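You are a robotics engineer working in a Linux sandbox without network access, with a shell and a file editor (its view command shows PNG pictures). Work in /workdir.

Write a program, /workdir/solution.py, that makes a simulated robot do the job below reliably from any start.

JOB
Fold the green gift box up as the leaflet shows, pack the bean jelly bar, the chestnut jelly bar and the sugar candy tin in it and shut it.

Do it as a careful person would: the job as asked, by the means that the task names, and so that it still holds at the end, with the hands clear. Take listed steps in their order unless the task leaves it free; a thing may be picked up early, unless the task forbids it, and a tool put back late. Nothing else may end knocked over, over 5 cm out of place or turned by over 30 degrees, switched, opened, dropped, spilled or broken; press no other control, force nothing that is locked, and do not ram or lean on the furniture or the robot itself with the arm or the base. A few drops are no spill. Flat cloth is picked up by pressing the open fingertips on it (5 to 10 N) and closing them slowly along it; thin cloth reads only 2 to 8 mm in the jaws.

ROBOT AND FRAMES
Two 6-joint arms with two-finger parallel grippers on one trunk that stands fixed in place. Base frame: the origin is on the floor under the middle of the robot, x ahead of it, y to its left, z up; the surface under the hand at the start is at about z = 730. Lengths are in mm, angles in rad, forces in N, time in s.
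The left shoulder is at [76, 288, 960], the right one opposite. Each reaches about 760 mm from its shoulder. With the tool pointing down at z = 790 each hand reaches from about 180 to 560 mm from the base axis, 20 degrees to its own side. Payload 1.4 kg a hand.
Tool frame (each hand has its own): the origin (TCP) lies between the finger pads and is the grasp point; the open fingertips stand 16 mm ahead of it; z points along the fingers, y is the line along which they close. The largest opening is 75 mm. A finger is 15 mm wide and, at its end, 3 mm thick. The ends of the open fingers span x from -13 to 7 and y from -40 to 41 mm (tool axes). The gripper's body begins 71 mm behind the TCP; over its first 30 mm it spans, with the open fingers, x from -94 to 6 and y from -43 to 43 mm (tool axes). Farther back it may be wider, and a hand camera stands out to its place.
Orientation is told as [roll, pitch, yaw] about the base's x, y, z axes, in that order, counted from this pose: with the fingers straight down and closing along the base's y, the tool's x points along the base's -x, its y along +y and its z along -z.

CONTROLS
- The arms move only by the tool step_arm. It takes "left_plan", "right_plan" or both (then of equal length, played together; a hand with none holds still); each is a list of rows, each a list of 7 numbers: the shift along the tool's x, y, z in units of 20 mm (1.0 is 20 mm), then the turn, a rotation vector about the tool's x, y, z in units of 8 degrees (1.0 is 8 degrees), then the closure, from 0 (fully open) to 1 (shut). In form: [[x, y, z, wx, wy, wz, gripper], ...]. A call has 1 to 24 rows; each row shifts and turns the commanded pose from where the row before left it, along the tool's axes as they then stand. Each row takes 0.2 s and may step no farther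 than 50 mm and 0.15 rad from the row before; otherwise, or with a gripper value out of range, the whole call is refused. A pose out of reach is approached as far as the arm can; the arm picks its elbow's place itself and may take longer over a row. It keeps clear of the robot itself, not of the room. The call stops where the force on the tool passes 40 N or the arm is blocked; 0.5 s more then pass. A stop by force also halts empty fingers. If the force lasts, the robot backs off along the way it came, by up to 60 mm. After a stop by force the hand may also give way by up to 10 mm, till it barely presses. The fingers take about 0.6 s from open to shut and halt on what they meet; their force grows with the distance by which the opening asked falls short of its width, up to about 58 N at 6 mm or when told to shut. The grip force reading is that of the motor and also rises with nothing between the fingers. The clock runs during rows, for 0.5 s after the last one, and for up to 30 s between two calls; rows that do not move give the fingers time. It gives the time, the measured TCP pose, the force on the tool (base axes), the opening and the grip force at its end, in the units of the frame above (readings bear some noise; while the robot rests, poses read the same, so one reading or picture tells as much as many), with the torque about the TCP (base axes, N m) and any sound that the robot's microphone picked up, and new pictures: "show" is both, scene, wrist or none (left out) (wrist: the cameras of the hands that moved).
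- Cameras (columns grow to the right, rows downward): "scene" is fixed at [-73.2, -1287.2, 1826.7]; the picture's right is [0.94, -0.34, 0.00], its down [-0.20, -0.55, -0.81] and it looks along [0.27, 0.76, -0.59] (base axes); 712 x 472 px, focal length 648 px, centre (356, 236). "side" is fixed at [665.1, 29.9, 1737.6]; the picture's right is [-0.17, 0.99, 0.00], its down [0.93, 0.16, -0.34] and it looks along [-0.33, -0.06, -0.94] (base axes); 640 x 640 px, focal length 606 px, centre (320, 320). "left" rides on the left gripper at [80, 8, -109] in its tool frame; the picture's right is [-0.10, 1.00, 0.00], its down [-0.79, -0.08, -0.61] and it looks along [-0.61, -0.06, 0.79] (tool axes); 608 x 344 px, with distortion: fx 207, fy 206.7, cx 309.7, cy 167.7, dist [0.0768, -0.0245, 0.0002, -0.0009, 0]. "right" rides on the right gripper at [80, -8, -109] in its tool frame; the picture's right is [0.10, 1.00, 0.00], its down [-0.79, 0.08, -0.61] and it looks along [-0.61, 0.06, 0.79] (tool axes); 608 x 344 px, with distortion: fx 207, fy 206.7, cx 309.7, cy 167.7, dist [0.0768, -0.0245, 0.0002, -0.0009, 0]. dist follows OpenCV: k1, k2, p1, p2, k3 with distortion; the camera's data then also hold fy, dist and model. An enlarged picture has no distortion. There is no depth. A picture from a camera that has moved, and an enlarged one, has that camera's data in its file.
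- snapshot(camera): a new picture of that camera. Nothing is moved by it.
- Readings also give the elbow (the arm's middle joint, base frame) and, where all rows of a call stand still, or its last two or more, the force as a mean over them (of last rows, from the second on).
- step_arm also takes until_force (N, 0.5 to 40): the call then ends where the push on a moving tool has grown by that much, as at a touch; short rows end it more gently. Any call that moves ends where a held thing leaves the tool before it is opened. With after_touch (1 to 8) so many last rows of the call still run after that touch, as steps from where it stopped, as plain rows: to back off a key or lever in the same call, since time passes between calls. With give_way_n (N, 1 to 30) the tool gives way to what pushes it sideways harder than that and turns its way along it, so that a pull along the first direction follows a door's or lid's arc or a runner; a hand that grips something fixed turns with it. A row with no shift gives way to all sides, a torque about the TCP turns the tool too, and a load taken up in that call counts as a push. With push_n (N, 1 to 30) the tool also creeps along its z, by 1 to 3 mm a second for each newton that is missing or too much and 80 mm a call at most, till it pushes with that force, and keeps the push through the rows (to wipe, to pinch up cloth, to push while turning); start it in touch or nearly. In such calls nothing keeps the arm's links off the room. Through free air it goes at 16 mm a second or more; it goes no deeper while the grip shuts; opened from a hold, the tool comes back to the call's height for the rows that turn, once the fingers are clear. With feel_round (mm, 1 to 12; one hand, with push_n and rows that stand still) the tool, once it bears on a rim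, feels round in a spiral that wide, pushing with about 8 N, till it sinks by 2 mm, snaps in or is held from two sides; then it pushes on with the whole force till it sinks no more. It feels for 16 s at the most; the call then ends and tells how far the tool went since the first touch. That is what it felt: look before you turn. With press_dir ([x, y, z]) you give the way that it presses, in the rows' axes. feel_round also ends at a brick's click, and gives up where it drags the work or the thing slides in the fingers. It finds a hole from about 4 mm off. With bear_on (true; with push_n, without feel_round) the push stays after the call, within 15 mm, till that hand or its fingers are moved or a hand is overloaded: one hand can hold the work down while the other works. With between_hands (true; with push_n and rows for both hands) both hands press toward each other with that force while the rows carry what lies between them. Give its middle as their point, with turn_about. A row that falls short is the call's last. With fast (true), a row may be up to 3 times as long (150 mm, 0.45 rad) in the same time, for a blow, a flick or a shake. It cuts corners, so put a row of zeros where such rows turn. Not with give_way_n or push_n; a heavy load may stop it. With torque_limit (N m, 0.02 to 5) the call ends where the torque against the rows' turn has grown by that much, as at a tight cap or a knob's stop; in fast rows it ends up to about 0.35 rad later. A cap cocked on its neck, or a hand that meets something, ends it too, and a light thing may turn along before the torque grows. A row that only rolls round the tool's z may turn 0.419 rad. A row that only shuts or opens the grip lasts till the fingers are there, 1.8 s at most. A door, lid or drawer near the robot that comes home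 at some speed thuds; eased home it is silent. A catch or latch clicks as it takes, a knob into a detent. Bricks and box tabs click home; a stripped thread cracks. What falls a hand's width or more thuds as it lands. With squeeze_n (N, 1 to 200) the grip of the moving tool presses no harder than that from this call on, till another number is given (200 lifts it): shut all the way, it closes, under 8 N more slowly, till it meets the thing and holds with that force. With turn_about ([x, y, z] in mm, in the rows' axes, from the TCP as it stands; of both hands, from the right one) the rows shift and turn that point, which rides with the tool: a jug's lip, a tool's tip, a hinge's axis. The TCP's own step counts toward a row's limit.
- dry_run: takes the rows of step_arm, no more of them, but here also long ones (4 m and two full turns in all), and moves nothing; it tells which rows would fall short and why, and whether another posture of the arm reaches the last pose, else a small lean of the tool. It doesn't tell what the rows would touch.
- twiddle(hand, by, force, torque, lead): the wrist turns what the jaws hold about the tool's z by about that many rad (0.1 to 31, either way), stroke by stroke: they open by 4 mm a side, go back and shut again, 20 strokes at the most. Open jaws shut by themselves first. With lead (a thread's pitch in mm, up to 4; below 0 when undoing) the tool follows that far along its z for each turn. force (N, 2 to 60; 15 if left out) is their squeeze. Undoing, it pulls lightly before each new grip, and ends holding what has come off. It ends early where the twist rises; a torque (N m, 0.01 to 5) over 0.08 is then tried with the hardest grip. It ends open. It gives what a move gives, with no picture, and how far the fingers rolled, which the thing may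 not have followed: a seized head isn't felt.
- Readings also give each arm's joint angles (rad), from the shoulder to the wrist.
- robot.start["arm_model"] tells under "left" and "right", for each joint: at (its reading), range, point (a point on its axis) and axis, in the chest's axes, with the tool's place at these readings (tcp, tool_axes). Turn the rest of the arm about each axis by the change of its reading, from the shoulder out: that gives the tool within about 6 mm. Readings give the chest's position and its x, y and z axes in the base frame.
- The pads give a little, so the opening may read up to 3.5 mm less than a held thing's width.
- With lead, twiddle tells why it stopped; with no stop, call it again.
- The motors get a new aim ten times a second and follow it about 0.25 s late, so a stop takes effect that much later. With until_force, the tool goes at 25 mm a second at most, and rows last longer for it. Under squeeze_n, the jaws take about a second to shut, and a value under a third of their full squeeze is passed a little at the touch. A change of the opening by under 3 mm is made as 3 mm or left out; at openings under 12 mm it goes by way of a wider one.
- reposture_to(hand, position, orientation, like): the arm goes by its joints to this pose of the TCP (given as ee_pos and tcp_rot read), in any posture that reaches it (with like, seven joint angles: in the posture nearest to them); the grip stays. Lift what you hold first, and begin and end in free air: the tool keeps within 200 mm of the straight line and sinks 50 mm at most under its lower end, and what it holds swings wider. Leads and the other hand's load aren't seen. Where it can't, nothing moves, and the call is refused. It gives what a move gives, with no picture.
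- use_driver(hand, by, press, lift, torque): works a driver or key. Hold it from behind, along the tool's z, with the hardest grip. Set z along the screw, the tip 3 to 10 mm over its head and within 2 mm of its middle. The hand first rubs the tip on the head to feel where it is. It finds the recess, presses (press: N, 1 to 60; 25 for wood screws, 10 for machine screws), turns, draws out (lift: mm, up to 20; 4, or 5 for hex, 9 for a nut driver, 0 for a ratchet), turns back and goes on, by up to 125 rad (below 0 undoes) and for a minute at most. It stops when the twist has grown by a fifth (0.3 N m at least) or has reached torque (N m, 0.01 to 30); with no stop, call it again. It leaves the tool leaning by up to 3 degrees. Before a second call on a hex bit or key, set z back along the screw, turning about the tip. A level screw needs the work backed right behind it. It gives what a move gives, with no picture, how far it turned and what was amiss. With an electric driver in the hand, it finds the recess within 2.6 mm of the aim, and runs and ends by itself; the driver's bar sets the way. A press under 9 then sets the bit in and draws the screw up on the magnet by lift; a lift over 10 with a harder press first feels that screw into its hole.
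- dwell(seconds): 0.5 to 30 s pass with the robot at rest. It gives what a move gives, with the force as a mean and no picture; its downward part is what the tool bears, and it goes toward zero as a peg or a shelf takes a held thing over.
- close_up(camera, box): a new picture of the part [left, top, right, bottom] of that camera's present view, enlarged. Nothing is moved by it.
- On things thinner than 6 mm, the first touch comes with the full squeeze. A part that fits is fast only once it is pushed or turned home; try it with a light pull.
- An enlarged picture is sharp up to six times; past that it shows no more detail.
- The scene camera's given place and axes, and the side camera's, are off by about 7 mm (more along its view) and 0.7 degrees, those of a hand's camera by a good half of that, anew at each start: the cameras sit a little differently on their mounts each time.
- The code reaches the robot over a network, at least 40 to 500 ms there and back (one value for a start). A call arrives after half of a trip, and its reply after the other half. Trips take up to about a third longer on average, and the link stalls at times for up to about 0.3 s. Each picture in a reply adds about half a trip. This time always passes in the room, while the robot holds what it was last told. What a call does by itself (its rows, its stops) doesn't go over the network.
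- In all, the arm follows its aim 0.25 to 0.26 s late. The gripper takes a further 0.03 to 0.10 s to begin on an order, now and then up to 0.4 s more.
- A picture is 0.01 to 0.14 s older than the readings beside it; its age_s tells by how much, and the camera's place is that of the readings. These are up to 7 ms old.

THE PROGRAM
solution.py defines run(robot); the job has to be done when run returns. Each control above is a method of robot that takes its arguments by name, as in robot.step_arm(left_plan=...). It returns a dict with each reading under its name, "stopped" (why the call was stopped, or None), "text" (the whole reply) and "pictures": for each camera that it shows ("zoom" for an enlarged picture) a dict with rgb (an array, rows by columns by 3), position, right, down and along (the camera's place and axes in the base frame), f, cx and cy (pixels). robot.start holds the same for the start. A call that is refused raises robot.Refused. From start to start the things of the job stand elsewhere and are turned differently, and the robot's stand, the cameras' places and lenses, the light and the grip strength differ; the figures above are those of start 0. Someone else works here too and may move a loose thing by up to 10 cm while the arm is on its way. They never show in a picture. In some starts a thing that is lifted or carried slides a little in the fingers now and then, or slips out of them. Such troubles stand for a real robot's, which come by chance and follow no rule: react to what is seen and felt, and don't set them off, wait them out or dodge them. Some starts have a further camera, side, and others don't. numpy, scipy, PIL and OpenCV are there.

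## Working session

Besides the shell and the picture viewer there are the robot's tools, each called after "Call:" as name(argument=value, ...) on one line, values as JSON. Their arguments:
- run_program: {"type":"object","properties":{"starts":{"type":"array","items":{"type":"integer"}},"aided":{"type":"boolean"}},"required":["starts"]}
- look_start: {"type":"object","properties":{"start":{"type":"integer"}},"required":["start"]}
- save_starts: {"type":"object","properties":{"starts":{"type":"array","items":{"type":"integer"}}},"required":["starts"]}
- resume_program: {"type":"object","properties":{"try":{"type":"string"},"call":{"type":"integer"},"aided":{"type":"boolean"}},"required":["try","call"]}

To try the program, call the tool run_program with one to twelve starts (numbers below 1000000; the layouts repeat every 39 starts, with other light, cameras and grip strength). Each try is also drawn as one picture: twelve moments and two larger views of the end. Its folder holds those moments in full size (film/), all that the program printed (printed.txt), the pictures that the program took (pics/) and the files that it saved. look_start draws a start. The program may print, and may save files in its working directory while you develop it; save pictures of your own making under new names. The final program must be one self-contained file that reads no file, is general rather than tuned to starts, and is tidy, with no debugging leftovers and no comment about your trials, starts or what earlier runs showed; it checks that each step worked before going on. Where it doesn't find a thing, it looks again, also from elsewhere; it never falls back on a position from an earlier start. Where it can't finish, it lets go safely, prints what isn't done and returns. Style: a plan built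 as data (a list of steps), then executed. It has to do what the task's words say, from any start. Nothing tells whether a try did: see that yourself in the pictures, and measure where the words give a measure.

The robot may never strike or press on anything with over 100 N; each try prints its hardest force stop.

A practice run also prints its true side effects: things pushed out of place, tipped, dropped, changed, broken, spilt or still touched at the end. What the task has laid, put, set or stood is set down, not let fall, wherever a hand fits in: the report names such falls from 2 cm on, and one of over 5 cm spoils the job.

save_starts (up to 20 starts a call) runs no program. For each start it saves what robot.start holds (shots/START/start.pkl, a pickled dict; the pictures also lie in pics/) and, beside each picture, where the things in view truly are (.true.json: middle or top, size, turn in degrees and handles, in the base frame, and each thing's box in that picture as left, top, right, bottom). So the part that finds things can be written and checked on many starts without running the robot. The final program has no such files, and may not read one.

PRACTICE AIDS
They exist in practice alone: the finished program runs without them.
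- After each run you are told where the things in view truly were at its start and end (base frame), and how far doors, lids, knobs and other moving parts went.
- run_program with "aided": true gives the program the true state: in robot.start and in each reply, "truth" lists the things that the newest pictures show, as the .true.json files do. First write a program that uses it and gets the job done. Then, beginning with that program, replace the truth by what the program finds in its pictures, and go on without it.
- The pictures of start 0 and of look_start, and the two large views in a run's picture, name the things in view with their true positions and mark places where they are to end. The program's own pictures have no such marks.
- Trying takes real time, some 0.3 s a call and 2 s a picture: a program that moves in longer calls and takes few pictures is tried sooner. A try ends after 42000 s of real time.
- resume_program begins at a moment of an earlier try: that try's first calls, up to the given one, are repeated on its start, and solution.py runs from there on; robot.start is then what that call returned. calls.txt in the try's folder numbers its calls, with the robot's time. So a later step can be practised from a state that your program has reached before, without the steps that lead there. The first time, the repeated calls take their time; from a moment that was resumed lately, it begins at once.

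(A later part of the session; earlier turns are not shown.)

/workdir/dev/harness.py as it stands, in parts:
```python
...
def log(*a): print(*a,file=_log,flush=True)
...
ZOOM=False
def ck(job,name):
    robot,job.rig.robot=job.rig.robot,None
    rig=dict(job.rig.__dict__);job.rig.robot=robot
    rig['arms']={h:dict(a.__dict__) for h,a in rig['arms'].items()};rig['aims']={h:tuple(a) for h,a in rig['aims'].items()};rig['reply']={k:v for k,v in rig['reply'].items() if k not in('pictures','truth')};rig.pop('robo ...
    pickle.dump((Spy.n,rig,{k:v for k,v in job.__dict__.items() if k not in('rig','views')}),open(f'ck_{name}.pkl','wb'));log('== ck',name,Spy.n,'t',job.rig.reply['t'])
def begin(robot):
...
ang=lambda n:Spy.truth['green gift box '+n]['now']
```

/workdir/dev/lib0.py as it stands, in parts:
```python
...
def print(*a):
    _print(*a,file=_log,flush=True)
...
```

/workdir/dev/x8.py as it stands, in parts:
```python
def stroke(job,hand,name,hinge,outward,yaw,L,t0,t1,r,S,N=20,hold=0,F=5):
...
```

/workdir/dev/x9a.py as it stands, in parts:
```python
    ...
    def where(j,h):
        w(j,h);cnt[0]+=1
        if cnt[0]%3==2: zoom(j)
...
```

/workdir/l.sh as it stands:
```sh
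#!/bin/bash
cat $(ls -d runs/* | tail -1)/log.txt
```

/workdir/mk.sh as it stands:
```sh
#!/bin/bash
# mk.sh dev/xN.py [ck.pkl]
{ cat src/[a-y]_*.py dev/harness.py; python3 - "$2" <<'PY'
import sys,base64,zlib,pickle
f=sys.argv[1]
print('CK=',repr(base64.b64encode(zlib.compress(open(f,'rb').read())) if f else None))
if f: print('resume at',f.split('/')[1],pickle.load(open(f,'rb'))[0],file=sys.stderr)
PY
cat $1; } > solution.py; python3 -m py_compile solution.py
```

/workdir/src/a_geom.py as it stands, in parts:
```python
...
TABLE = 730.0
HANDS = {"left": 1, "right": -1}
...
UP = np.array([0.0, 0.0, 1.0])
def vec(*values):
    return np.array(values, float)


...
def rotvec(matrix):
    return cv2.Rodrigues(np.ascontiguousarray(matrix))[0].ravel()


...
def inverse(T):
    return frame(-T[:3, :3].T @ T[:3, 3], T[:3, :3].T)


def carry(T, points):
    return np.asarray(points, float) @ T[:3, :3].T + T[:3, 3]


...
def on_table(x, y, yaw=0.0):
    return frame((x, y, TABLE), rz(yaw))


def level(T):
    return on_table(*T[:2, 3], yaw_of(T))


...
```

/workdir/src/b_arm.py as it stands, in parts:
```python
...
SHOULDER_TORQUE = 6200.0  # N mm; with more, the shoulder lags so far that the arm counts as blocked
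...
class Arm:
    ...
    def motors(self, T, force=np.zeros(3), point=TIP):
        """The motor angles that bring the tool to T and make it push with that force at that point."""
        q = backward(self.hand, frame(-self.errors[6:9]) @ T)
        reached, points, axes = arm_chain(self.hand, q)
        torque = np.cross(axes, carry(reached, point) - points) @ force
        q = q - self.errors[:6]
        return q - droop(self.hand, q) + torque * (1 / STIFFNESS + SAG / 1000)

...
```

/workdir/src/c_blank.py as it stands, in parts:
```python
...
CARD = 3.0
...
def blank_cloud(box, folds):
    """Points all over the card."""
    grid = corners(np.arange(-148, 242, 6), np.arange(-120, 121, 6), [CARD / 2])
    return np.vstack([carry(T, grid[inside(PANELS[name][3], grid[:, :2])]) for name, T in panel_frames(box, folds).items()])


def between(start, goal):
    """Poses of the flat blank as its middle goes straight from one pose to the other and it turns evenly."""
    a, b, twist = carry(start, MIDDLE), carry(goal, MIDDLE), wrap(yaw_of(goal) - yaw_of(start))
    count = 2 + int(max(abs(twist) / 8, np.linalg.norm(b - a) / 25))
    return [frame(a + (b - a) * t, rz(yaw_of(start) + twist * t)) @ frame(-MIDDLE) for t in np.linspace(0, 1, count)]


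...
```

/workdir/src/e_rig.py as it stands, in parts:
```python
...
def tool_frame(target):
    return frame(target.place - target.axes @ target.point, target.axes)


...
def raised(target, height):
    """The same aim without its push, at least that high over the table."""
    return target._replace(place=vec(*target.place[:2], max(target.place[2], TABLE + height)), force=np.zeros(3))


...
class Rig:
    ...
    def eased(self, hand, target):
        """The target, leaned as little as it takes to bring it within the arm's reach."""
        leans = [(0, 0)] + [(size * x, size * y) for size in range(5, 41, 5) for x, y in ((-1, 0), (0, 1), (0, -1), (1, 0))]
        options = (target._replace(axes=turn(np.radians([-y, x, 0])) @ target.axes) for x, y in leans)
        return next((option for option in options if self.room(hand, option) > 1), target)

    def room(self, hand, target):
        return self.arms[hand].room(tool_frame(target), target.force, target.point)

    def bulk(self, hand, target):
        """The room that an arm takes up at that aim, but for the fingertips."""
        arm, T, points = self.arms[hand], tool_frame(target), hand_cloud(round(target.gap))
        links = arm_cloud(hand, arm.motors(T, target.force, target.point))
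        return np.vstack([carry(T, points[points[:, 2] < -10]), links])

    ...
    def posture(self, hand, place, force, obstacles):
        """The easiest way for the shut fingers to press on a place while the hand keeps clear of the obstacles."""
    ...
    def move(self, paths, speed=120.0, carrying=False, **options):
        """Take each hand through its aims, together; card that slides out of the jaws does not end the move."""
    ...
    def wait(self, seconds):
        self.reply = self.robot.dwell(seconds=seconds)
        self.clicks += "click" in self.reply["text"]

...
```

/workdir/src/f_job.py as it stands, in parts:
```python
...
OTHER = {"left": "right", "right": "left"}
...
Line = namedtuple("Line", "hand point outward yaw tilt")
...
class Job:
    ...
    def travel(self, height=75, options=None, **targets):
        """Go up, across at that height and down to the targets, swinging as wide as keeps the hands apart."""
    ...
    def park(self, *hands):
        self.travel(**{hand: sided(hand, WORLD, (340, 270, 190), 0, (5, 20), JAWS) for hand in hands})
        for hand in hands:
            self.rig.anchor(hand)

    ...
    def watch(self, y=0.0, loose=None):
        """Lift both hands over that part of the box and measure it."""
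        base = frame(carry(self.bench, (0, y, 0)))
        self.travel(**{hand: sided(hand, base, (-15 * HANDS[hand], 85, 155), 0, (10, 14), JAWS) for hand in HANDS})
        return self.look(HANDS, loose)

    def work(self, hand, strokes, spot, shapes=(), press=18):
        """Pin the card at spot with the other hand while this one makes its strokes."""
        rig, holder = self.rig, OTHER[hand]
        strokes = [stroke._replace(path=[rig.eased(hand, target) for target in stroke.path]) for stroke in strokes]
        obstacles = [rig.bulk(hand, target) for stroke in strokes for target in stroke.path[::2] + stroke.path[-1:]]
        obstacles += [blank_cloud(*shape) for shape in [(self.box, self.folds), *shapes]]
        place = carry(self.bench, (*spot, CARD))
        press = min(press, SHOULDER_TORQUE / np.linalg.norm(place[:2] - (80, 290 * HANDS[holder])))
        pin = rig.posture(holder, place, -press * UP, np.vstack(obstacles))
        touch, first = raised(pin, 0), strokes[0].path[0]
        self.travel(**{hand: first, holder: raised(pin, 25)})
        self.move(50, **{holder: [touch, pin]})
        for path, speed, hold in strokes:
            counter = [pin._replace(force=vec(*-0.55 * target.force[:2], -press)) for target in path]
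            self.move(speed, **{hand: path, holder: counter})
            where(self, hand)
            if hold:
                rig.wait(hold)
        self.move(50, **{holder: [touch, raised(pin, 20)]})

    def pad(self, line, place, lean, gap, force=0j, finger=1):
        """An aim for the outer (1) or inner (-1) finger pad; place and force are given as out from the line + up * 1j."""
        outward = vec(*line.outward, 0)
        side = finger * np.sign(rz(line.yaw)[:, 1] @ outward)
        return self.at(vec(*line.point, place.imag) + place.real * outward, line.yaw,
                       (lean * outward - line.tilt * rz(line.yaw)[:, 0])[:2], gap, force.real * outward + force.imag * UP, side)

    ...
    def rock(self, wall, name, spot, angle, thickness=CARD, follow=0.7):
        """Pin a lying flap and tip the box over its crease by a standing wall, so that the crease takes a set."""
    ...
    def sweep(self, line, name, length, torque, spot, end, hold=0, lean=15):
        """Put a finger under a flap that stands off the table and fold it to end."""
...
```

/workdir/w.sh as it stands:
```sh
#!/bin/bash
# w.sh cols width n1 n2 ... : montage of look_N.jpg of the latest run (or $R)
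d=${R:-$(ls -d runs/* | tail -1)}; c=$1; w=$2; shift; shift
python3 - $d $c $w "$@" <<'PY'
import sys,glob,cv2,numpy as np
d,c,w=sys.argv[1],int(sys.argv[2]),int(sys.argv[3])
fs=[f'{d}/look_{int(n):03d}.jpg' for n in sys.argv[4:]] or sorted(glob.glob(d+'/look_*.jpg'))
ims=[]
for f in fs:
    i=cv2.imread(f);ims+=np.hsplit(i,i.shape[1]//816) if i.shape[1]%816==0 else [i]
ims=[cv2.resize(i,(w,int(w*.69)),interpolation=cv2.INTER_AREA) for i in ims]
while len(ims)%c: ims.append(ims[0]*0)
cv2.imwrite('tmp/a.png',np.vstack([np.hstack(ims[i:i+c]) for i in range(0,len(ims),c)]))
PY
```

Call:
resume_program(try="052_start17", call=207, aided=true)

```text
start 17: the program ran to its end; ended at 590 s after 25 calls; force stops 0; side effects: none; picture: runs/053_start17/film.png
truly, at the start (base frame, mm): green gift box middle [393.0, 41.0, 731.0], turned -78.0 degrees; bean jelly bar middle [400.0, 340.0, 739.0], turned -83.0 degrees; green gift box inside top [394.0, 41.0, 733.0], turned -78.0 degrees; chestnut jelly bar middle [511.0, 240.0, 739.0], turned -125.0 degrees; sugar candy tin middle [324.0, -154.0, 739.0], turned -108.0 degrees; green gift box inner wall middle [268.0, 15.0, 731.0], turned to -0.0 degrees (shut 90.0, open 0.0); green gift box wall top middle [291.0, 20.0, 731.0], turned to -0.0 degrees (shut 90.0, open 0.0); green gift box front wall middle [315.0, 25.0, 731.0], turned to -0.0 degrees (shut 90.0, open 0.0); green gift box right front ear middle [333.0, -75.0, 731.0], turned to -0.0 degrees (shut 90.0, open 0.0); green gift box left side middle [372.0, 141.0, 731.0], turned to 0.0 degrees (shut 90.0, open 0.0); green gift box left back ear middle [450.0, 157.0, 731.0], turned to 0.0 degrees (shut 90.0, open 0.0); green gift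 box left front ear middle [293.0, 124.0, 731.0], turned to -0.0 degrees (shut 90.0, open 0.0); green gift box right side middle [413.0, -59.0, 731.0], turned to 0.0 degrees (shut 90.0, open 0.0); green gift box left lid wing middle [528.0, 162.0, 731.0], turned to 0.0 degrees (shut 90.0, open 0.0); green gift box back wall middle [471.0, 57.0, 731.0], turned to -0.0 degrees (shut 90.0, open 0.0); green gift box right back ear middle [491.0, -43.0, 731.0], turned to 0.0 degrees (shut 90.0, open 0.0)
truly, at the end (base frame, mm): green gift box middle [401.0, 77.0, 732.0], turned -167.0 degrees; bean jelly bar middle [400.0, 340.0, 739.0], turned -83.0 degrees; green gift box inside top [401.0, 75.0, 733.0], turned -167.0 degrees; chestnut jelly bar middle [511.0, 240.0, 739.0], turned -125.0 degrees; sugar candy tin middle [312.0, -158.0, 739.0], turned -107.0 degrees; green gift box wall top middle [388.0, 132.0, 774.0], turned to 70.8 degrees (shut 90.0, open 0.0); green gift box inner wall middle [389.0, 127.0, 755.0], turned to 104.1 degrees (shut 90.0, open 0.0); green gift box front wall middle [387.0, 135.0, 752.0], turned to 89.3 degrees (shut 90.0, open 0.0); green gift box right back ear middle [357.0, 4.0, 752.0], turned to 76.6 degrees (shut 90.0, open 0.0); green gift box left back ear middle [471.0, 36.0, 753.0], turned to 89.5 degrees (shut 90.0, open 0.0); green gift box right front ear middle [333.0, 118.0, 752.0], turned to 89.5 degrees (shut 90.0, open 0.0); green gift box back wall middle [419.0, -1.0, 732.0], turned to -0.0 degrees (shut 90.0, open 0.0); green gift box lid middle [436.0, -73.0, 732.0], turned to 0.0 degrees (shut 90.0, open 0.0); green gift box left side middle [481.0, 96.0, 752.0], turned to 87.9 degrees (shut 90.0, open 0.0);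 green gift box right side middle [321.0, 58.0, 752.0], turned to 88.9 degrees (shut 90.0, open 0.0); green gift box right lid wing middle [347.0, -97.0, 732.0], turned to 1.4 degrees (shut 90.0, open 0.0)
truly, parts that move: green gift box inner wall turns from 90 (shut) to 0 (open) degrees: -0 at the start, -0 to 108.9 on the way, 104.1 at the end; green gift box wall top turns from 90 (shut) to 0 (open) degrees: -0 at the start, -0 to 87.4 on the way, 70.8 at the end; green gift box front wall turns from 90 (shut) to 0 (open) degrees: -0 at the start, -0 to 90 on the way, 89.3 at the end; green gift box right front ear turns from 90 (shut) to 0 (open) degrees: -0 at the start, -13.7 to 143.7 on the way, 89.5 at the end; green gift box left side turns from 90 (shut) to 0 (open) degrees: 0 at the start, 0 to 92.2 on the way, 87.9 at the end; green gift box left back ear turns from 90 (shut) to 0 (open) degrees: 0 at the start, -9.2 to 151.8 on the way, 89.5 at the end; green gift box left front ear turns from 90 (shut) to 0 (open) degrees: -0 at the start, -9.2 to 148.8 on the way, 89.5 at the end; green gift box right side turns from 90 (shut) to 0 (open) degrees: 0 at the start, 0 to 90.6 on the way, 88.9 at the end
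```

```bash
cd /workdir; ./l.sh; ./w.sh 4 450
```

```text
    210 left at [-53.1  -0.1  41.9] aim [-51.    0.   46.1] F [ 0.7 -0.3 16.2] gap 0.0
  zoom 212 ([400.0, 77.0, 732.0], -77.0, 0) WT71 IW106 FW90 LFE90 RFE90 LS88 RS89 LBE90 RBE77
    213 left at [-50.6   0.5  60.6] aim [-51.1   0.   60.1] F [ 0.8  1.2 -0.2] gap 0.0
  zoom 214 ([400.0, 77.0, 732.0], -77.0, 0) WT71 IW106 FW90 LFE90 RFE90 LS88 RS89 LBE90 RBE77
    216 left at [-52.7  -2.6  42.2] aim [-53.    0.   46.1] F [ 0.  -0.7 16.7] gap 0.0
  zoom 217 ([400.0, 77.0, 732.0], -77.0, 0) WT71 IW106 FW90 LFE90 RFE90 LS88 RS89 LBE90 RBE77
    218 left at [-53.3   0.7  60.5] aim [-53.1   0.   60.1] F [ 0.1 -0.9  0. ] gap 0.0
  zoom 219 ([401.0, 77.0, 732.0], -77.0, 0) WT71 IW106 FW89 LFE90 RFE90 LS88 RS89 LBE90 RBE77
    221 left at [-52.9  -2.1  41. ] aim [-53.    0.   46.1] F [ 0.3  0.2 20.2] gap 0.0
  zoom 222 ([401.0, 77.0, 732.0], -77.0, 0) WT71 IW105 FW89 LFE90 RFE90 LS88 RS89 LBE90 RBE77
    223 left at [-54.1   0.9  60.1] aim [-53.1   0.   60.1] F [-0.3  0.3 -1.1] gap 0.0
  zoom 224 ([401.0, 77.0, 732.0], -77.0, 0) WT71 IW105 FW89 LFE90 RFE90 LS88 RS89 LBE90 RBE77
    226 left at [-52.1   0.6  39.1] aim [-50.    0.   46.1] F [ 1.6  0.9 19.7] gap 0.0
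  zoom 227 ([401.0, 77.0, 731.0], -77.0, 0) WT71 IW104 FW89 LFE90 RFE90 LS88 RS89 LBE90 RBE77
    228 left at [-50.2   1.1  61.1] aim [-50.1   0.   60.1] F [ 0.1  0.3 -0.6] gap 0.0
  zoom 229 ([401.0, 77.0, 732.0], -77.0, 0) WT71 IW104 FW89 LFE90 RFE90 LS88 RS89 LBE90 RBE77
  look 232 hit 395/37 box [386.   77.3 729.9] [  0.1   0.  -76.8] ([401.0, 77.0, 732.0], -77.0, 0) FW89(89) WT90(71) IW90(104) LS89(88) LFE87(90) LBE88(90) RS89(89) RFE85(90) RBE76(77) RW3(1)
== ck roll 232 t 589.2
```

View /workdir/tmp/a.png

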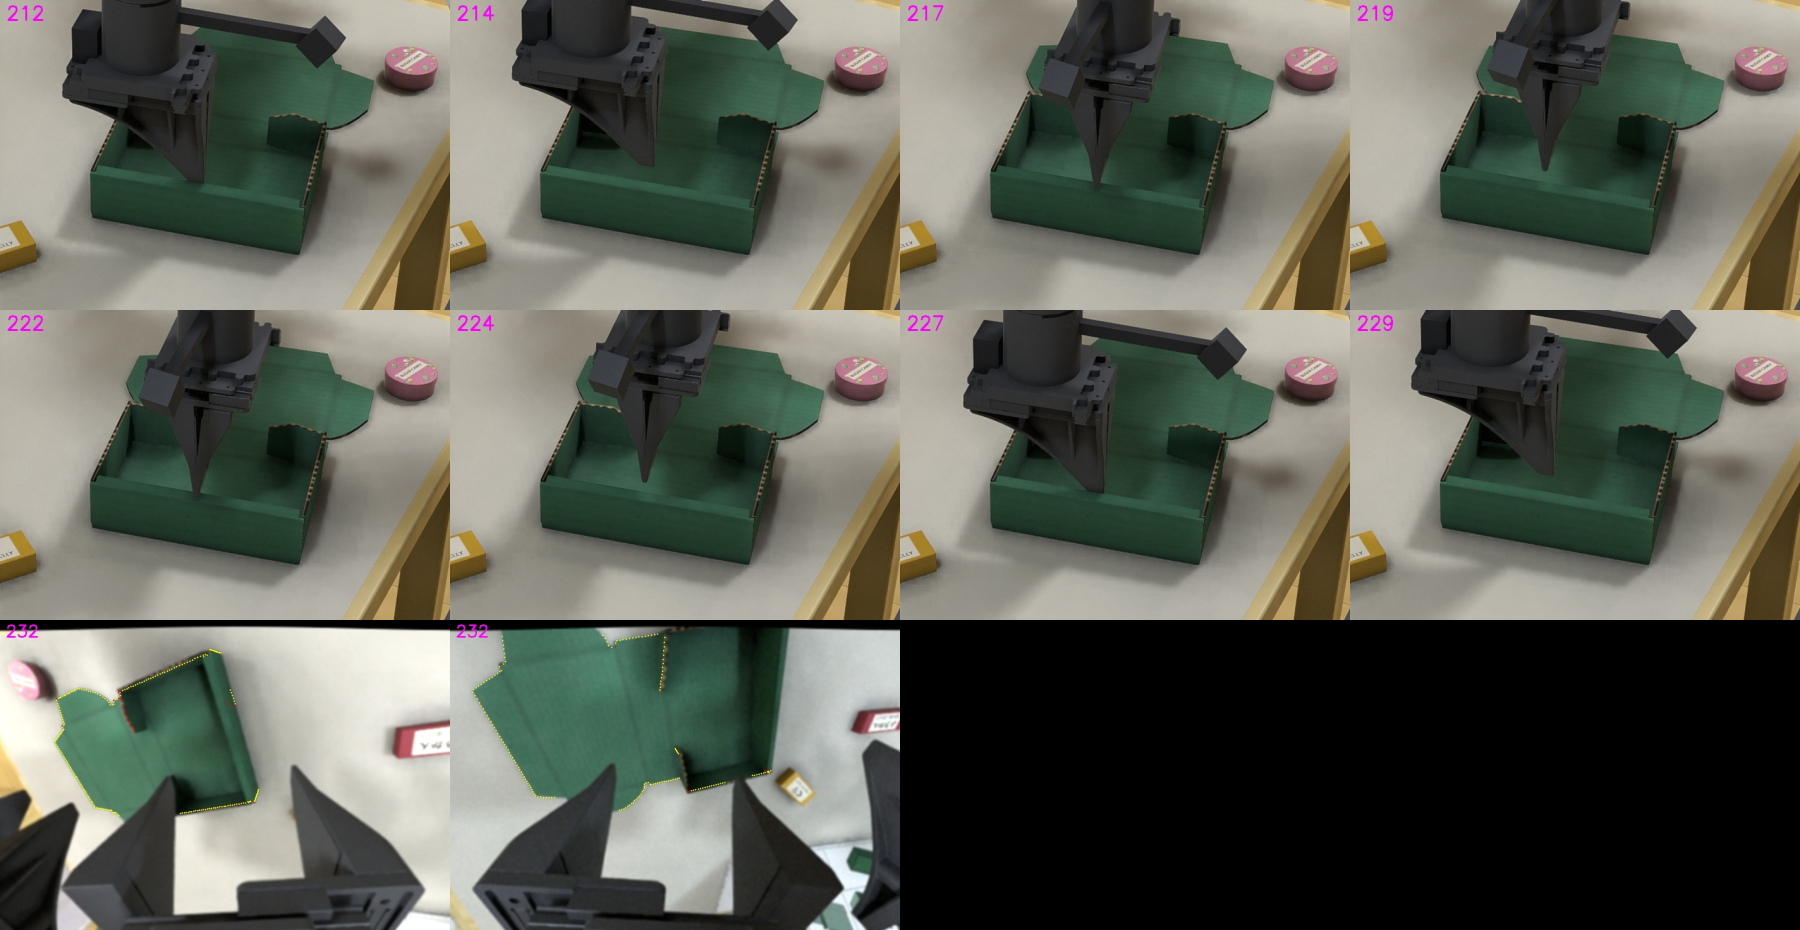

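```bash
cd /workdir
cat > dev/x16.py <<'E'
def run(robot):
    global ZOOM
    job=begin(robot);rig=job.rig;ZOOM=True
    try:
        for hand,v,spot in [('left',45,(-62,52)),('right',40,(-55,52))]:
            job.park(*HANDS)
            line=Line(hand,(v,59.1),(0,1),0,0);other=OTHER[hand]
            astride=lambda gap,outer=CARD/2,force=0j:job.pad(line,outer-gap+12j,0,gap,force,-1)
            place=carry(job.bench,(*spot,46));press=min(20,SHOULDER_TORQUE/np.linalg.norm(place[:2]-(80,290*HANDS[other])))
            pin=rig.posture(other,place,-press*UP,np.vstack([rig.bulk(hand,a) for a in (astride(6),raised(astride(28,7),56))]))
            job.travel(**{hand:raised(astride(28,7),56),other:raised(pin,58)})
            job.move(40,**{hand:[astride(28,7),astride(6,-.5)]});where(job,hand)
            job.move(40,{'squeeze_n':6},**{hand:[astride(6,-.5)]*3})
            job.move(40,**{other:[raised(pin,0),pin,pin]});where(job,other)
            job.move(40,**{hand:[astride(6,-.5,-10j)]*4});where(job,hand)
            job.move(40,{'squeeze_n':200},**{hand:[astride(6,-.5),astride(24,6)]});where(job,hand)
            job.move(60,**{hand:[raised(astride(24,6),60)],other:[raised(pin,60)]});where(job,hand)
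            if ang('wall top')>80: break
        job.watch(0)
        ck(job,'roll')
    except Halted as e: log('HALT',e)
E
./mk.sh dev/x16.py runs/052_start17/ck_roll.pkl && python3 dev/mock.py -v
```

```text
   posture right 11 -60 [  0. -40.]
call 211 {'hands': 13, 'left WT': (6, array([-32.,  -0., -20.]))}
call 213 {'left WT': (6, array([-32.,  -0., -20.]))}
call 214 {'left WT': (6, array([-32.,  -0., -20.]))}
call 216 {'left WT': (6, array([-32.,  -0., -20.]))}
call 218 {'left WT': (6, array([-32.,  -0., -20.]))}
   posture left -7 60 [ 0. 40.]
call 224 {'hands': 2}
call 225 {'rightq': (-12, array([ 49.,  86.,  14.,  80.,   0., -35.])), 'hands': 1, 'right WT': (6, array([-16.,  -0., -20.]))}
call 227 {'rightq': (-12, array([ 49.,  86.,  14.,  80.,   0., -35.])), 'right WT': (6, array([-16.,  -0., -20.])), 'hands': 2}
call 228 {'rightq': (-12, array([ 49.,  86.,  14.,  80.,   0., -35.])), 'right WT': (6, array([-16.,  -0., -20.])), 'hands': 5}
call 230 {'rightq': (-12, array([ 49.,  86.,  14.,  80.,   0., -35.])), 'rightfq': array([ 48.,  90.,  15.,  79.,  -2., -32.]), 'right WT': (6, array([-16.,  -0., -20.])), 'hands': 9}
call 232 {'rightq': (-12, array([ 49.,  86.,  14.,  80.,   0., -35.])), 'rightfq': array([ 48.,  87.,  14.,  80.,  -1., -32.]), 'right WT': (6, array([-16.,  -0., -20.])), 'hands': 9}
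call 234 {'rightq': (-12, array([ 49.,  82.,  14.,  85.,   0., -35.])), 'hands': 12}
call 236 {'rightq': (-12, array([ 45.,  80.,  14.,  73.,  13., -33.]))}
== ck roll 238 t 594.9999999999999
mock ok t=595resume at 052_start17 207
```

```bash
cd /workdir; sed -i "s/,('right',40,(-55,52))\]/,('left',45,(-62,51))]/" dev/x16.py; ./mk.sh dev/x16.py runs/052_start17/ck_roll.pkl
```

```text
resume at 052_start17 207
```

Call:
resume_program(try="052_start17", call=207, aided=true)

```text
start 17: the program ran to its end; ended at 572 s after 18 calls; force stops 0; side effects: none; picture: runs/054_start17/film.png
truly, at the start (base frame, mm): green gift box middle [393.0, 41.0, 731.0], turned -78.0 degrees; bean jelly bar middle [400.0, 340.0, 739.0], turned -83.0 degrees; green gift box inside top [394.0, 41.0, 733.0], turned -78.0 degrees; chestnut jelly bar middle [511.0, 240.0, 739.0], turned -125.0 degrees; sugar candy tin middle [324.0, -154.0, 739.0], turned -108.0 degrees; green gift box inner wall middle [268.0, 15.0, 731.0], turned to -0.0 degrees (shut 90.0, open 0.0); green gift box wall top middle [291.0, 20.0, 731.0], turned to -0.0 degrees (shut 90.0, open 0.0); green gift box front wall middle [315.0, 25.0, 731.0], turned to -0.0 degrees (shut 90.0, open 0.0); green gift box right front ear middle [333.0, -75.0, 731.0], turned to -0.0 degrees (shut 90.0, open 0.0); green gift box left side middle [372.0, 141.0, 731.0], turned to 0.0 degrees (shut 90.0, open 0.0); green gift box left back ear middle [450.0, 157.0, 731.0], turned to 0.0 degrees (shut 90.0, open 0.0); green gift box left front ear middle [293.0, 124.0, 731.0], turned to -0.0 degrees (shut 90.0, open 0.0); green gift box right side middle [413.0, -59.0, 731.0], turned to 0.0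 degrees (shut 90.0, open 0.0); green gift box left lid wing middle [528.0, 162.0, 731.0], turned to 0.0 degrees (shut 90.0, open 0.0); green gift box back wall middle [471.0, 57.0, 731.0], turned to -0.0 degrees (shut 90.0, open 0.0); green gift box right back ear middle [491.0, -43.0, 731.0], turned to 0.0 degrees (shut 90.0, open 0.0)
truly, at the end (base frame, mm): green gift box middle [401.0, 75.0, 732.0], turned -166.0 degrees; bean jelly bar middle [400.0, 340.0, 739.0], turned -83.0 degrees; green gift box inside top [402.0, 73.0, 733.0], turned -166.0 degrees; chestnut jelly bar middle [511.0, 240.0, 739.0], turned -125.0 degrees; sugar candy tin middle [312.0, -158.0, 739.0], turned -107.0 degrees; green gift box wall top middle [388.0, 129.0, 773.0], turned to 81.8 degrees (shut 90.0, open 0.0); green gift box front wall middle [387.0, 132.0, 752.0], turned to 89.3 degrees (shut 90.0, open 0.0); green gift box inner wall middle [389.0, 125.0, 753.0], turned to 97.1 degrees (shut 90.0, open 0.0); green gift box right back ear middle [359.0, 1.0, 752.0], turned to 76.0 degrees (shut 90.0, open 0.0); green gift box left back ear middle [471.0, 34.0, 752.0], turned to 89.4 degrees (shut 90.0, open 0.0); green gift box right front ear middle [334.0, 116.0, 752.0], turned to 89.5 degrees (shut 90.0, open 0.0); green gift box back wall middle [420.0, -3.0, 732.0], turned to 0.0 degrees (shut 90.0, open 0.0); green gift box lid middle [437.0, -75.0, 732.0], turned to -0.0 degrees (shut 90.0, open 0.0); green gift box left side middle [481.0, 94.0, 752.0], turned to 88.5 degrees (shut 90.0, open 0.0); green gift box right side middle [322.0, 55.0, 752.0], turned to 90.1 degrees (shut 90.0, open 0.0); green gift box right lid wing middle [349.0, -99.0, 732.0], turned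 to 1.4 degrees (shut 90.0, open 0.0)
truly, parts that move: green gift box inner wall turns from 90 (shut) to 0 (open) degrees: -0 at the start, -0 to 107.2 on the way, 97.1 at the end; green gift box wall top turns from 90 (shut) to 0 (open) degrees: -0 at the start, -0 to 81.8 on the way, 81.8 at the end; green gift box front wall turns from 90 (shut) to 0 (open) degrees: -0 at the start, -0 to 89.8 on the way, 89.3 at the end; green gift box right front ear turns from 90 (shut) to 0 (open) degrees: -0 at the start, -0 to 89.5 on the way, 89.5 at the end; green gift box left side turns from 90 (shut) to 0 (open) degrees: 0 at the start, 0 to 88.5 on the way, 88.5 at the end; green gift box left back ear turns from 90 (shut) to 0 (open) degrees: 0 at the start, 0 to 89.5 on the way, 89.4 at the end; green gift box left front ear turns from 90 (shut) to 0 (open) degrees: -0 at the start, -0 to -0 on the way, -0 at the end; green gift box right side turns from 90 (shut) to 0 (open) degrees: 0 at the start, 0 to 90.1 on the way, 90.1 at the end
```

```bash
cd /workdir; ./l.sh; ./w.sh 4 450
```

```text
   posture right 11 -60 [  0. -40.]
    211 left at [-50.6  45.7  12.1] aim [-52.6  45.   12.1] F [ 0.9  0.7 -0.3] gap 8.7
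  zoom 213 ([401.0, 74.0, 732.0], -76.0, 0) WT74 FW90 IW107 RFE90 LS88 RS89 LBE89 RBE77
    215 right at [-50.5 -65.   45.4] aim [-52.  -62.   46.1] F [ 1.1 -1.2 16.4] gap 0.0
  zoom 216 ([401.0, 74.0, 732.0], -76.0, 0) WT74 FW90 IW107 RFE90 LS88 RS89 LBE89 RBE77
    217 left at [-51.   46.1   8.6] aim [-52.6  45.   12.1] F [2.5 2.1 9.8] gap 8.7
  zoom 218 ([401.0, 75.0, 731.0], -76.0, 0) WT74 FW90 IW106 RFE90 LS88 RS89 LBE89 RBE77
   !! 219 heard: click, click
    219 left at [-39.6  46.   13.5] aim [-41.1  45.   12.1] F [-0.7 -0.2  0.3] gap 23.5
  zoom 220 ([401.0, 75.0, 731.0], -76.0, 0) WT82 FW89 IW97 RFE90 LS88 RS90 LBE89 RBE76
    221 left at [-39.6  45.3  58.9] aim [-41.2  45.   60.1] F [ 0.9  0.8 -0.1] gap 23.5
  zoom 222 ([401.0, 75.0, 732.0], -76.0, 0) WT82 FW89 IW97 RFE90 LS88 RS90 LBE89 RBE76
  look 225 hit 401/36 box [387.2  74.5 729.9] [  0.1   0.  -76.5] ([401.0, 75.0, 732.0], -76.0, 0) FW88(89) WT90(82) IW90(97) LS89(88) LFE87 LBE88(89) RS90(90) RFE85(90) RBE75(76) RW3(1)
== ck roll 225 t 571.2
```

```bash
cd /workdir
python3 - <<'E'
import re
s=open('src/f_job.py').read()
a=s.index('    def work(self'); b=s.index('    def pad(self')
s=s[:a]+'''    def work(self, hand, strokes, spot, shapes=(), press=18, before=0):
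        """Pin the card at spot with the other hand while this one makes its strokes, so many of them before the pin is set."""
        rig, holder = self.rig, OTHER[hand]
        strokes = [stroke._replace(path=[rig.eased(hand, target) for target in stroke.path]) for stroke in strokes]
        obstacles = [rig.bulk(hand, target) for stroke in strokes for target in stroke.path[::2] + stroke.path[-1:]]
        obstacles += [blank_cloud(*shape) for shape in [(self.box, self.folds), *shapes]]
        place = carry(self.bench, (*spot, CARD)[:3])
        press = min(press, SHOULDER_TORQUE / np.linalg.norm(place[:2] - (80, 290 * HANDS[holder])))
        pin = rig.posture(holder, place, -press * UP, np.vstack(obstacles))
        touch, above = raised(pin, 0), raised(pin, max(40, place[2] - TABLE + 14))
        self.travel(**{hand: strokes[0].path[0], holder: above})
        for k, (path, speed, hold) in enumerate(strokes):
            if k == before:
                self.move(50, **{holder: [touch, pin]})
            counter = [pin._replace(force=vec(*-0.55 * target.force[:2], -press)) if k >= before else above for target in path]
            self.move(speed, **{hand: path, holder: counter})
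            where(self, hand)
            if hold:
                rig.wait(hold)
        self.move(50, **{holder: [touch, above]})

'''+s[b:]
open('src/f_job.py','w').write(s)
E
cat > dev/x17.py <<'E'
def grip(job,wall,gap,height=22): return job.pad(wall,height*1j,0,gap,finger=0)
def moved(T,a): return a._replace(place=carry(T,a.place),axes=T[:3,:3]@a.axes)
def handle(job,wall,motions):
    h=wall.hand
    job.park(OTHER[h]);job.travel(**{h:grip(job,wall,40,55)})
    job.move(50,**{h:[grip(job,wall,40,14),grip(job,wall,5,14)]});job.rig.wait(.5)
    for ms in motions:
        job.move(60,**{h:[moved(T,grip(job,wall,5,14)) for T in ms]});where(job,h)
    job.move(60,**{h:[moved(ms[-1],grip(job,wall,30,z)) for z in (14,60)]})
def run(robot):
    global ZOOM
    job=begin(robot);rig=job.rig;ZOOM=True
    try:
        goal=on_table(426,92,-102)
        handle(job,Line('left',(0,55.8),(0,1),0,0),[[p@inverse(level(job.box)) for p in between(level(job.box),goal)]]);job.box=goal;job.watch(-90)
        ck(job,'shift')
        job.rock(Line('left',(-20,55.8),(0,1),0,25),'left lid wing',(100,-166),46,7.2,1);job.folds['left lid wing']=12;job.watch(-90,{'left lid wing':(0,40)})
        job.rock(Line('left',(20,55.8),(0,1),0,-10),'right lid wing',(-100,-166),46,7.2,1);job.folds['right lid wing']=12;job.watch(-90,{'right lid wing':(0,40)})
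        ck(job,'wset')
        job.sweep(Line('right',(77,-175),(1,0),90,15),'left lid wing',33,130,(0,-135),165,8);job.folds['left lid wing']=92;job.watch(-90,{'left lid wing':(0,120)})
        job.sweep(Line('left',(-77,-155),(-1,0),-90,20),'right lid wing',33,130,(0,-190),165,8);job.folds['right lid wing']=92;job.watch(-90,{'right lid wing':(0,120)})
        ck(job,'wings')
    except Halted as e: log('HALT',e)
E
./mk.sh dev/x17.py runs/054_start17/ck_roll.pkl && python3 dev/mock.py -v
```

```text
== ck shift 235 t 589.1000000000001
   posture right 19 -30 [0. 0.]
   posture right 18 90 [0. 0.]
== ck wset 263 t 641.9000000000002
   posture left -3 60 [ 0. 30.]
call 268 {'hands': 10}
call 271 {'hands': 10}
   posture right 6 0 [  0. -40.]
== ck wings 289 t 713.7000000000002
mock ok t=714resume at 054_start17 225
```

```bash
cd /workdir; sed -i "s/(77,-175),(1,0),90,15),'left lid wing',33,130,(0,-135)/(77,-181),(1,0),90,15),'left lid wing',33,130,(-5,-128)/; s/(-77,-155),(-1,0),-90,20),'right lid wing',33,130,(0,-190)/(-77,-151),(-1,0),-90,20),'right lid wing',33,130,(5,-194)/" dev/x17.py; ./mk.sh dev/x17.py runs/054_start17/ck_roll.pkl && python3 dev/mock.py -v
```

```text
== ck shift 235 t 589.1000000000001
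   posture right 19 -30 [0. 0.]
   posture right 18 90 [0. 0.]
== ck wset 263 t 641.9000000000002
   posture left 0 60 [ 0. 30.]
call 268 {'hands': 13}
call 271 {'hands': 13}
   posture right 6 0 [ 10. -30.]
== ck wings 289 t 713.7000000000002
mock ok t=714resume at 054_start17 225
```

Call:
resume_program(try="054_start17", call=225, aided=true)

```text
start 17: the program ran to its end; ended at 735 s after 65 calls; force stops 0; side effects: none; picture: runs/055_start17/film.png
truly, at the start (base frame, mm): green gift box middle [393.0, 41.0, 731.0], turned -78.0 degrees; bean jelly bar middle [400.0, 340.0, 739.0], turned -83.0 degrees; green gift box inside top [394.0, 41.0, 733.0], turned -78.0 degrees; chestnut jelly bar middle [511.0, 240.0, 739.0], turned -125.0 degrees; sugar candy tin middle [324.0, -154.0, 739.0], turned -108.0 degrees; green gift box inner wall middle [268.0, 15.0, 731.0], turned to -0.0 degrees (shut 90.0, open 0.0); green gift box wall top middle [291.0, 20.0, 731.0], turned to -0.0 degrees (shut 90.0, open 0.0); green gift box front wall middle [315.0, 25.0, 731.0], turned to -0.0 degrees (shut 90.0, open 0.0); green gift box right front ear middle [333.0, -75.0, 731.0], turned to -0.0 degrees (shut 90.0, open 0.0); green gift box left side middle [372.0, 141.0, 731.0], turned to 0.0 degrees (shut 90.0, open 0.0); green gift box left back ear middle [450.0, 157.0, 731.0], turned to 0.0 degrees (shut 90.0, open 0.0); green gift box left front ear middle [293.0, 124.0, 731.0], turned to -0.0 degrees (shut 90.0, open 0.0); green gift box right side middle [413.0, -59.0, 731.0], turned to 0.0 degrees (shut 90.0, open 0.0); green gift box left lid wing middle [528.0, 162.0, 731.0], turned to 0.0 degrees (shut 90.0, open 0.0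); green gift box back wall middle [471.0, 57.0, 731.0], turned to -0.0 degrees (shut 90.0, open 0.0); green gift box right back ear middle [491.0, -43.0, 731.0], turned to 0.0 degrees (shut 90.0, open 0.0)
truly, at the end (base frame, mm): green gift box middle [455.0, 88.0, 732.0], turned 163.0 degrees; bean jelly bar middle [400.0, 340.0, 739.0], turned -83.0 degrees; green gift box inside top [455.0, 87.0, 733.0], turned 163.0 degrees; chestnut jelly bar middle [511.0, 240.0, 739.0], turned -125.0 degrees; sugar candy tin middle [312.0, -158.0, 739.0], turned -107.0 degrees; green gift box wall top middle [471.0, 142.0, 773.0], turned to 77.4 degrees (shut 90.0, open 0.0); green gift box right side middle [377.0, 112.0, 752.0], turned to 90.1 degrees (shut 90.0, open 0.0); green gift box right back ear middle [381.0, 46.0, 752.0], turned to 76.0 degrees (shut 90.0, open 0.0); green gift box inner wall middle [470.0, 138.0, 754.0], turned to 101.3 degrees (shut 90.0, open 0.0); green gift box right front ear middle [418.0, 158.0, 752.0], turned to 89.5 degrees (shut 90.0, open 0.0); green gift box left lid wing middle [491.0, -86.0, 744.0], turned to 59.8 degrees (shut 90.0, open 0.0); green gift box front wall middle [472.0, 145.0, 752.0], turned to 89.4 degrees (shut 90.0, open 0.0); green gift box lid middle [411.0, -59.0, 731.0], turned to 0.0 degrees (shut 90.0, open 0.0); green gift box left back ear middle [496.0, 18.0, 752.0], turned to 89.3 degrees (shut 90.0, open 0.0); green gift box lid flap middle [391.0, -127.0, 732.0], turned to 0.1 degrees (shut 90.0, open 0.0); green gift box back wall middle [433.0, 12.0, 732.0], turned to -0.0 degrees (shut 90.0, open 0.0)
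truly, parts that move: green gift box inner wall turns from 90 (shut) to 0 (open) degrees: -0 at the start, -0 to 107.2 on the way, 101.3 at the end; green gift box wall top turns from 90 (shut) to 0 (open) degrees: -0 at the start, -0 to 82.2 on the way, 77.4 at the end; green gift box front wall turns from 90 (shut) to 0 (open) degrees: -0 at the start, -0 to 90.2 on the way, 89.4 at the end; green gift box right front ear turns from 90 (shut) to 0 (open) degrees: -0 at the start, -0 to 89.7 on the way, 89.5 at the end; green gift box left side turns from 90 (shut) to 0 (open) degrees: 0 at the start, 0 to 88.6 on the way, 88.5 at the end; green gift box left back ear turns from 90 (shut) to 0 (open) degrees: 0 at the start, 0 to 89.5 on the way, 89.3 at the end; green gift box left front ear turns from 90 (shut) to 0 (open) degrees: -0 at the start, -0 to 89.5 on the way, 89.5 at the end; green gift box right side turns from 90 (shut) to 0 (open) degrees: 0 at the start, 0 to 90.1 on the way, 90.1 at the end
```

```bash
cd /workdir; ./l.sh | sed -E 's/ (LFE|RFE|LBE|RBE|LS|RS|FW|WT|IW)[0-9]+(\([0-9]+\))?//g'; ./w.sh 6 320
```

```text
    230 left at [-57.9  66.2  13.4] aim [-58.4  65.9  14. ] F [-4.2 -4.7  1. ] gap 8.7
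  zoom 232 ([440.0, 92.0, 732.0], 258.0, 0)
  look 236 hit 388/46 box [426.   92.  729.9] [   0.     0.  -102.3] ([440.0, 92.0, 732.0], 258.0, 0) RW3
== ck shift 236 t 592.5
   posture right 19 -30 [0. 0.]
    239 left at [-55.6 -20.8  20.4] aim [-55.8 -20.   22.1] F [ 0.5 -0.4  0.6] gap 8.8
  zoom 240 ([440.0, 92.0, 732.0], 258.0, 0)
    242 left at [-60.3  58.4  82.2] aim [-55.8  24.4  85.6] F [ -7.  -20.1   0.1] gap 9.1
  zoom 243 ([480.0, 94.0, 773.0], 250.0, 30) LW30
    245 left at [-56.9  -6.   76.4] aim [-55.8  -6.4  78.2] F [ 0.2 -0.1 -1.1] gap 29.8
  zoom 246 ([451.0, 93.0, 735.0], 255.0, 2) LW2
  look 250 hit 393/58 box [435.9  92.9 729.8] [   0.     0.1 -104.9] ([451.0, 93.0, 732.0], 255.0, 0) LW14(8) RW4
   posture right 18 90 [0. 0.]
    253 left at [-55.9  19.7  19.3] aim [-55.8  20.   22.1] F [-0.2  3.1  1.4] gap 8.7
  zoom 254 ([451.0, 93.0, 732.0], 255.0, 0)
    256 left at [-55.4 -25.6  84.4] aim [-55.8 -24.5  85.6] F [ 1.   3.8 -0.8] gap 8.7
  zoom 257 ([431.0, 96.0, 791.0], 254.0, 46) RW41
    259 left at [-55.3   7.6  77.8] aim [-55.9   6.3  78.3] F [0.2 0.6 0.4] gap 29.6
  zoom 260 ([454.0, 89.0, 744.0], 254.0, 9) RW8
  look 264 hit 388/55 box [441.5  88.5 729.8] [   0.1    0.1 -106.8] ([455.0, 89.0, 732.0], 254.0, 0) LW12(8) RW21
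== ck wset 264 t 655.8
   posture left -1 30 [-20.  20.]
    267 right at [183.   60.2  24.7] aim [181.   79.1  22.8] F [-1.1  8.2 -1.1] gap 63.3
  zoom 268 ([455.0, 89.0, 732.0], 253.0, 0) RW15 LW126
    269 right at [199.3  21.9   2.8] aim [181.   57.1   8.8] F [ 0.4 -0.1 11.1] gap 62.7
  zoom 270 ([455.0, 89.0, 732.0], 253.0, 0) RW15 LW78
    272 right at [181.6  94.9  48.3] aim [180.9  95.9  48.4] F [ 0.2  0.3 -0.2] gap 63.1
  zoom 273 ([455.0, 89.0, 732.0], 253.0, 0) RW15 LW60
  look 277 hit 393/54 box [442.3  88.3 729.8] [   0.     0.1 -107. ] ([455.0, 88.0, 732.0], 253.0, 0) LW60(60) RW20
   posture right 5 0 [ 10. -30.]
    280 left at [148.4 -64.9  26.7] aim [151.  -77.7  22.9] F [-2.2 -5.5 -0.2] gap 63.2
  zoom 281 ([455.0, 88.0, 732.0], 253.0, 0) RW118 LW60
    282 left at [151.8 -56.4   7.2] aim [151.  -57.1   8.7] F [-0.3 -2.  10.6] gap 62.8
  zoom 283 ([455.0, 88.0, 732.0], 253.0, 0) RW172 LW60
    285 left at [152.2 -94.8  48.5] aim [151.  -95.9  48.3] F [-0.9  0.5 -0.9] gap 62.8
  zoom 286 ([455.0, 88.0, 732.0], 253.0, 0) RW103 LW60
  look 290 hit 389/69 box [441.7  89.2 729.8] [   0.     0.1 -106.9] ([455.0, 88.0, 732.0], 253.0, 0) LW61(60) RW102
== ck wings 290 t 734.4
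```

View /workdir/tmp/a.png

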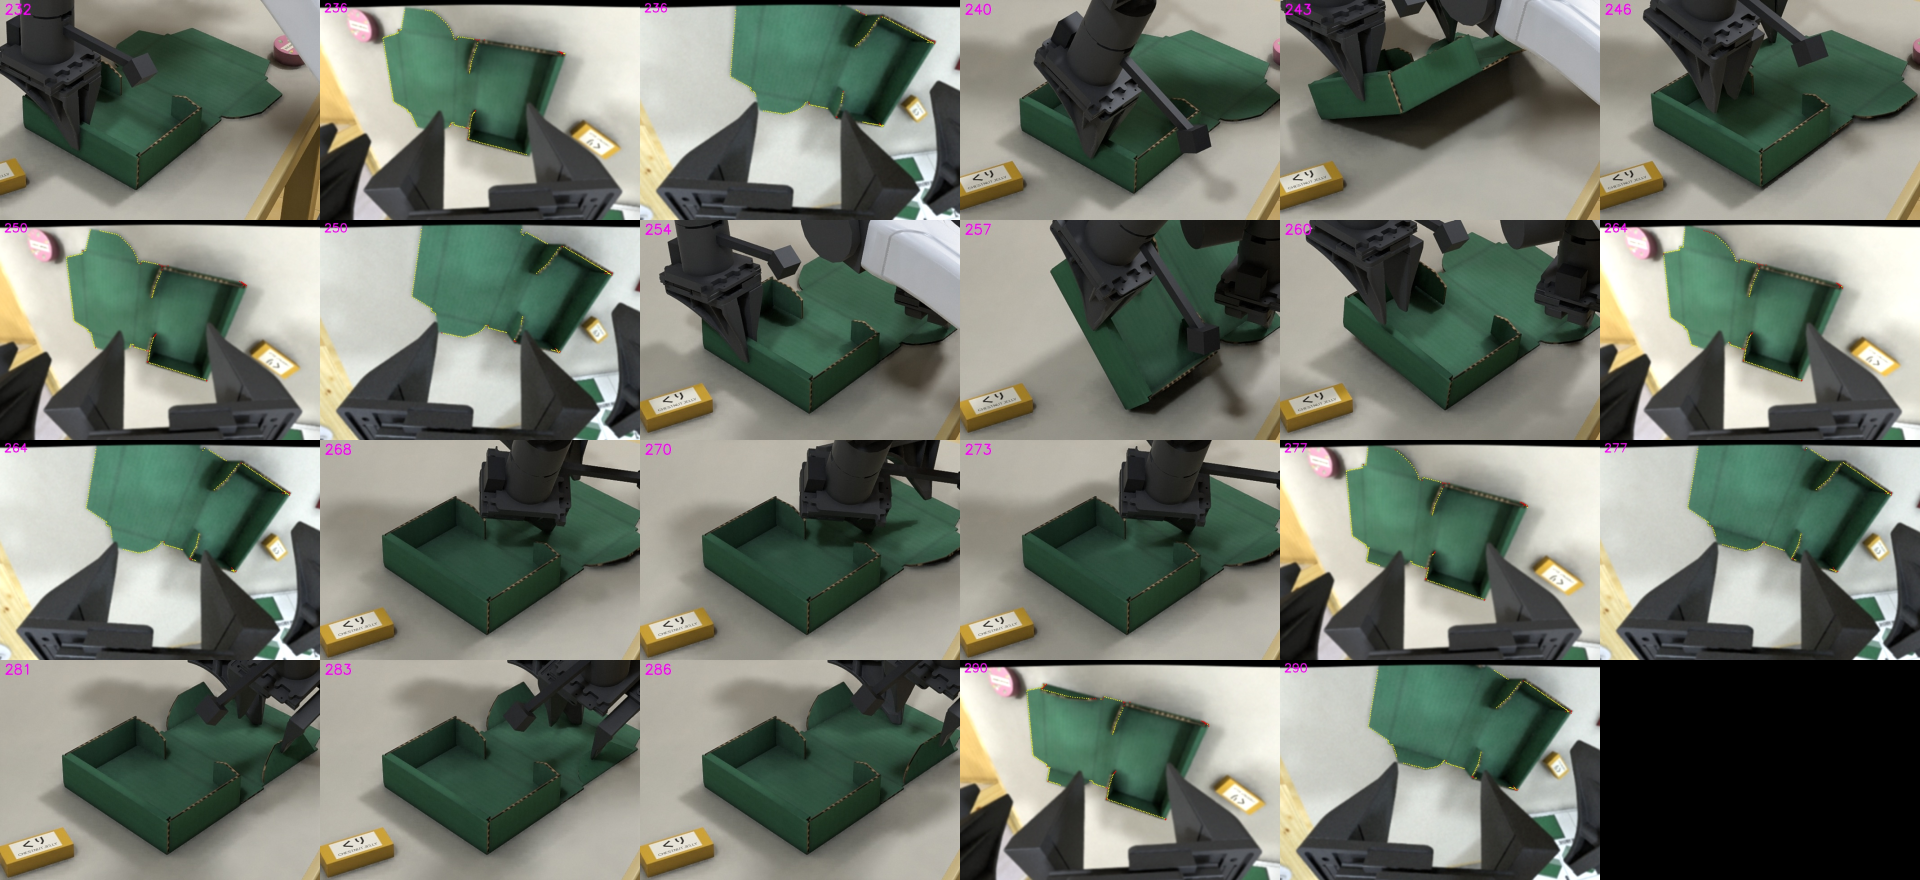

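```bash
cd /workdir; grep -E '^\s*24[0-6]' runs/055_start17/calls.txt | cut -c1-200; cat > tmp/t.py <<'E'
def run(robot):
    job=begin(robot);rig=job.rig
    def work(hand,strokes,*a,**k):
        for t in strokes[1].path:
            e=rig.eased(hand,t);print(round(rig.room(hand,t)),np.degrees(rig.arms[hand].motors(tool_frame(t))),np.degrees(rotvec(e.axes@t.axes.T)))
    job.work=work
    job.rock(Line('left',(-20,55.8),(0,1),0,25),'left lid wing',(100,-166),46,7.2,1)
    print(np.degrees(rig.arms['left'].errors[:6]))
E
./mk.sh tmp/t.py runs/055_start17/ck_shift.pkl; python3 dev/mock.py; ./w.sh 1 900 243
```

```text
240 603.8 s close_up
241 605.2 s dwell
242 609.5 s step_arm
243 609.8 s close_up
244 611.6 s dwell
245 616.2 s step_arm
246 616.5 s close_up
59 [-24.9  30.2 111.3  14.6   4.5  10.8] [0. 0. 0.]
51 [-23.9  36.9  95.7  32.5   2.5  10.1] [0. 0. 0.]
33 [-23.   46.4  77.   50.8   0.8   9.2] [0. 0. 0.]
12 [-22.2  60.1  51.6  71.9  -0.6   8.3] [0. 0. 0.]
-15 [-21.5  80.7  13.3  98.7  -1.8   7.3] [ -0. -10.  -0.]
[ 0.9  0.1  0.4  7.6 -1.2  0.5]
mock ok t=592resume at 055_start17 236
```

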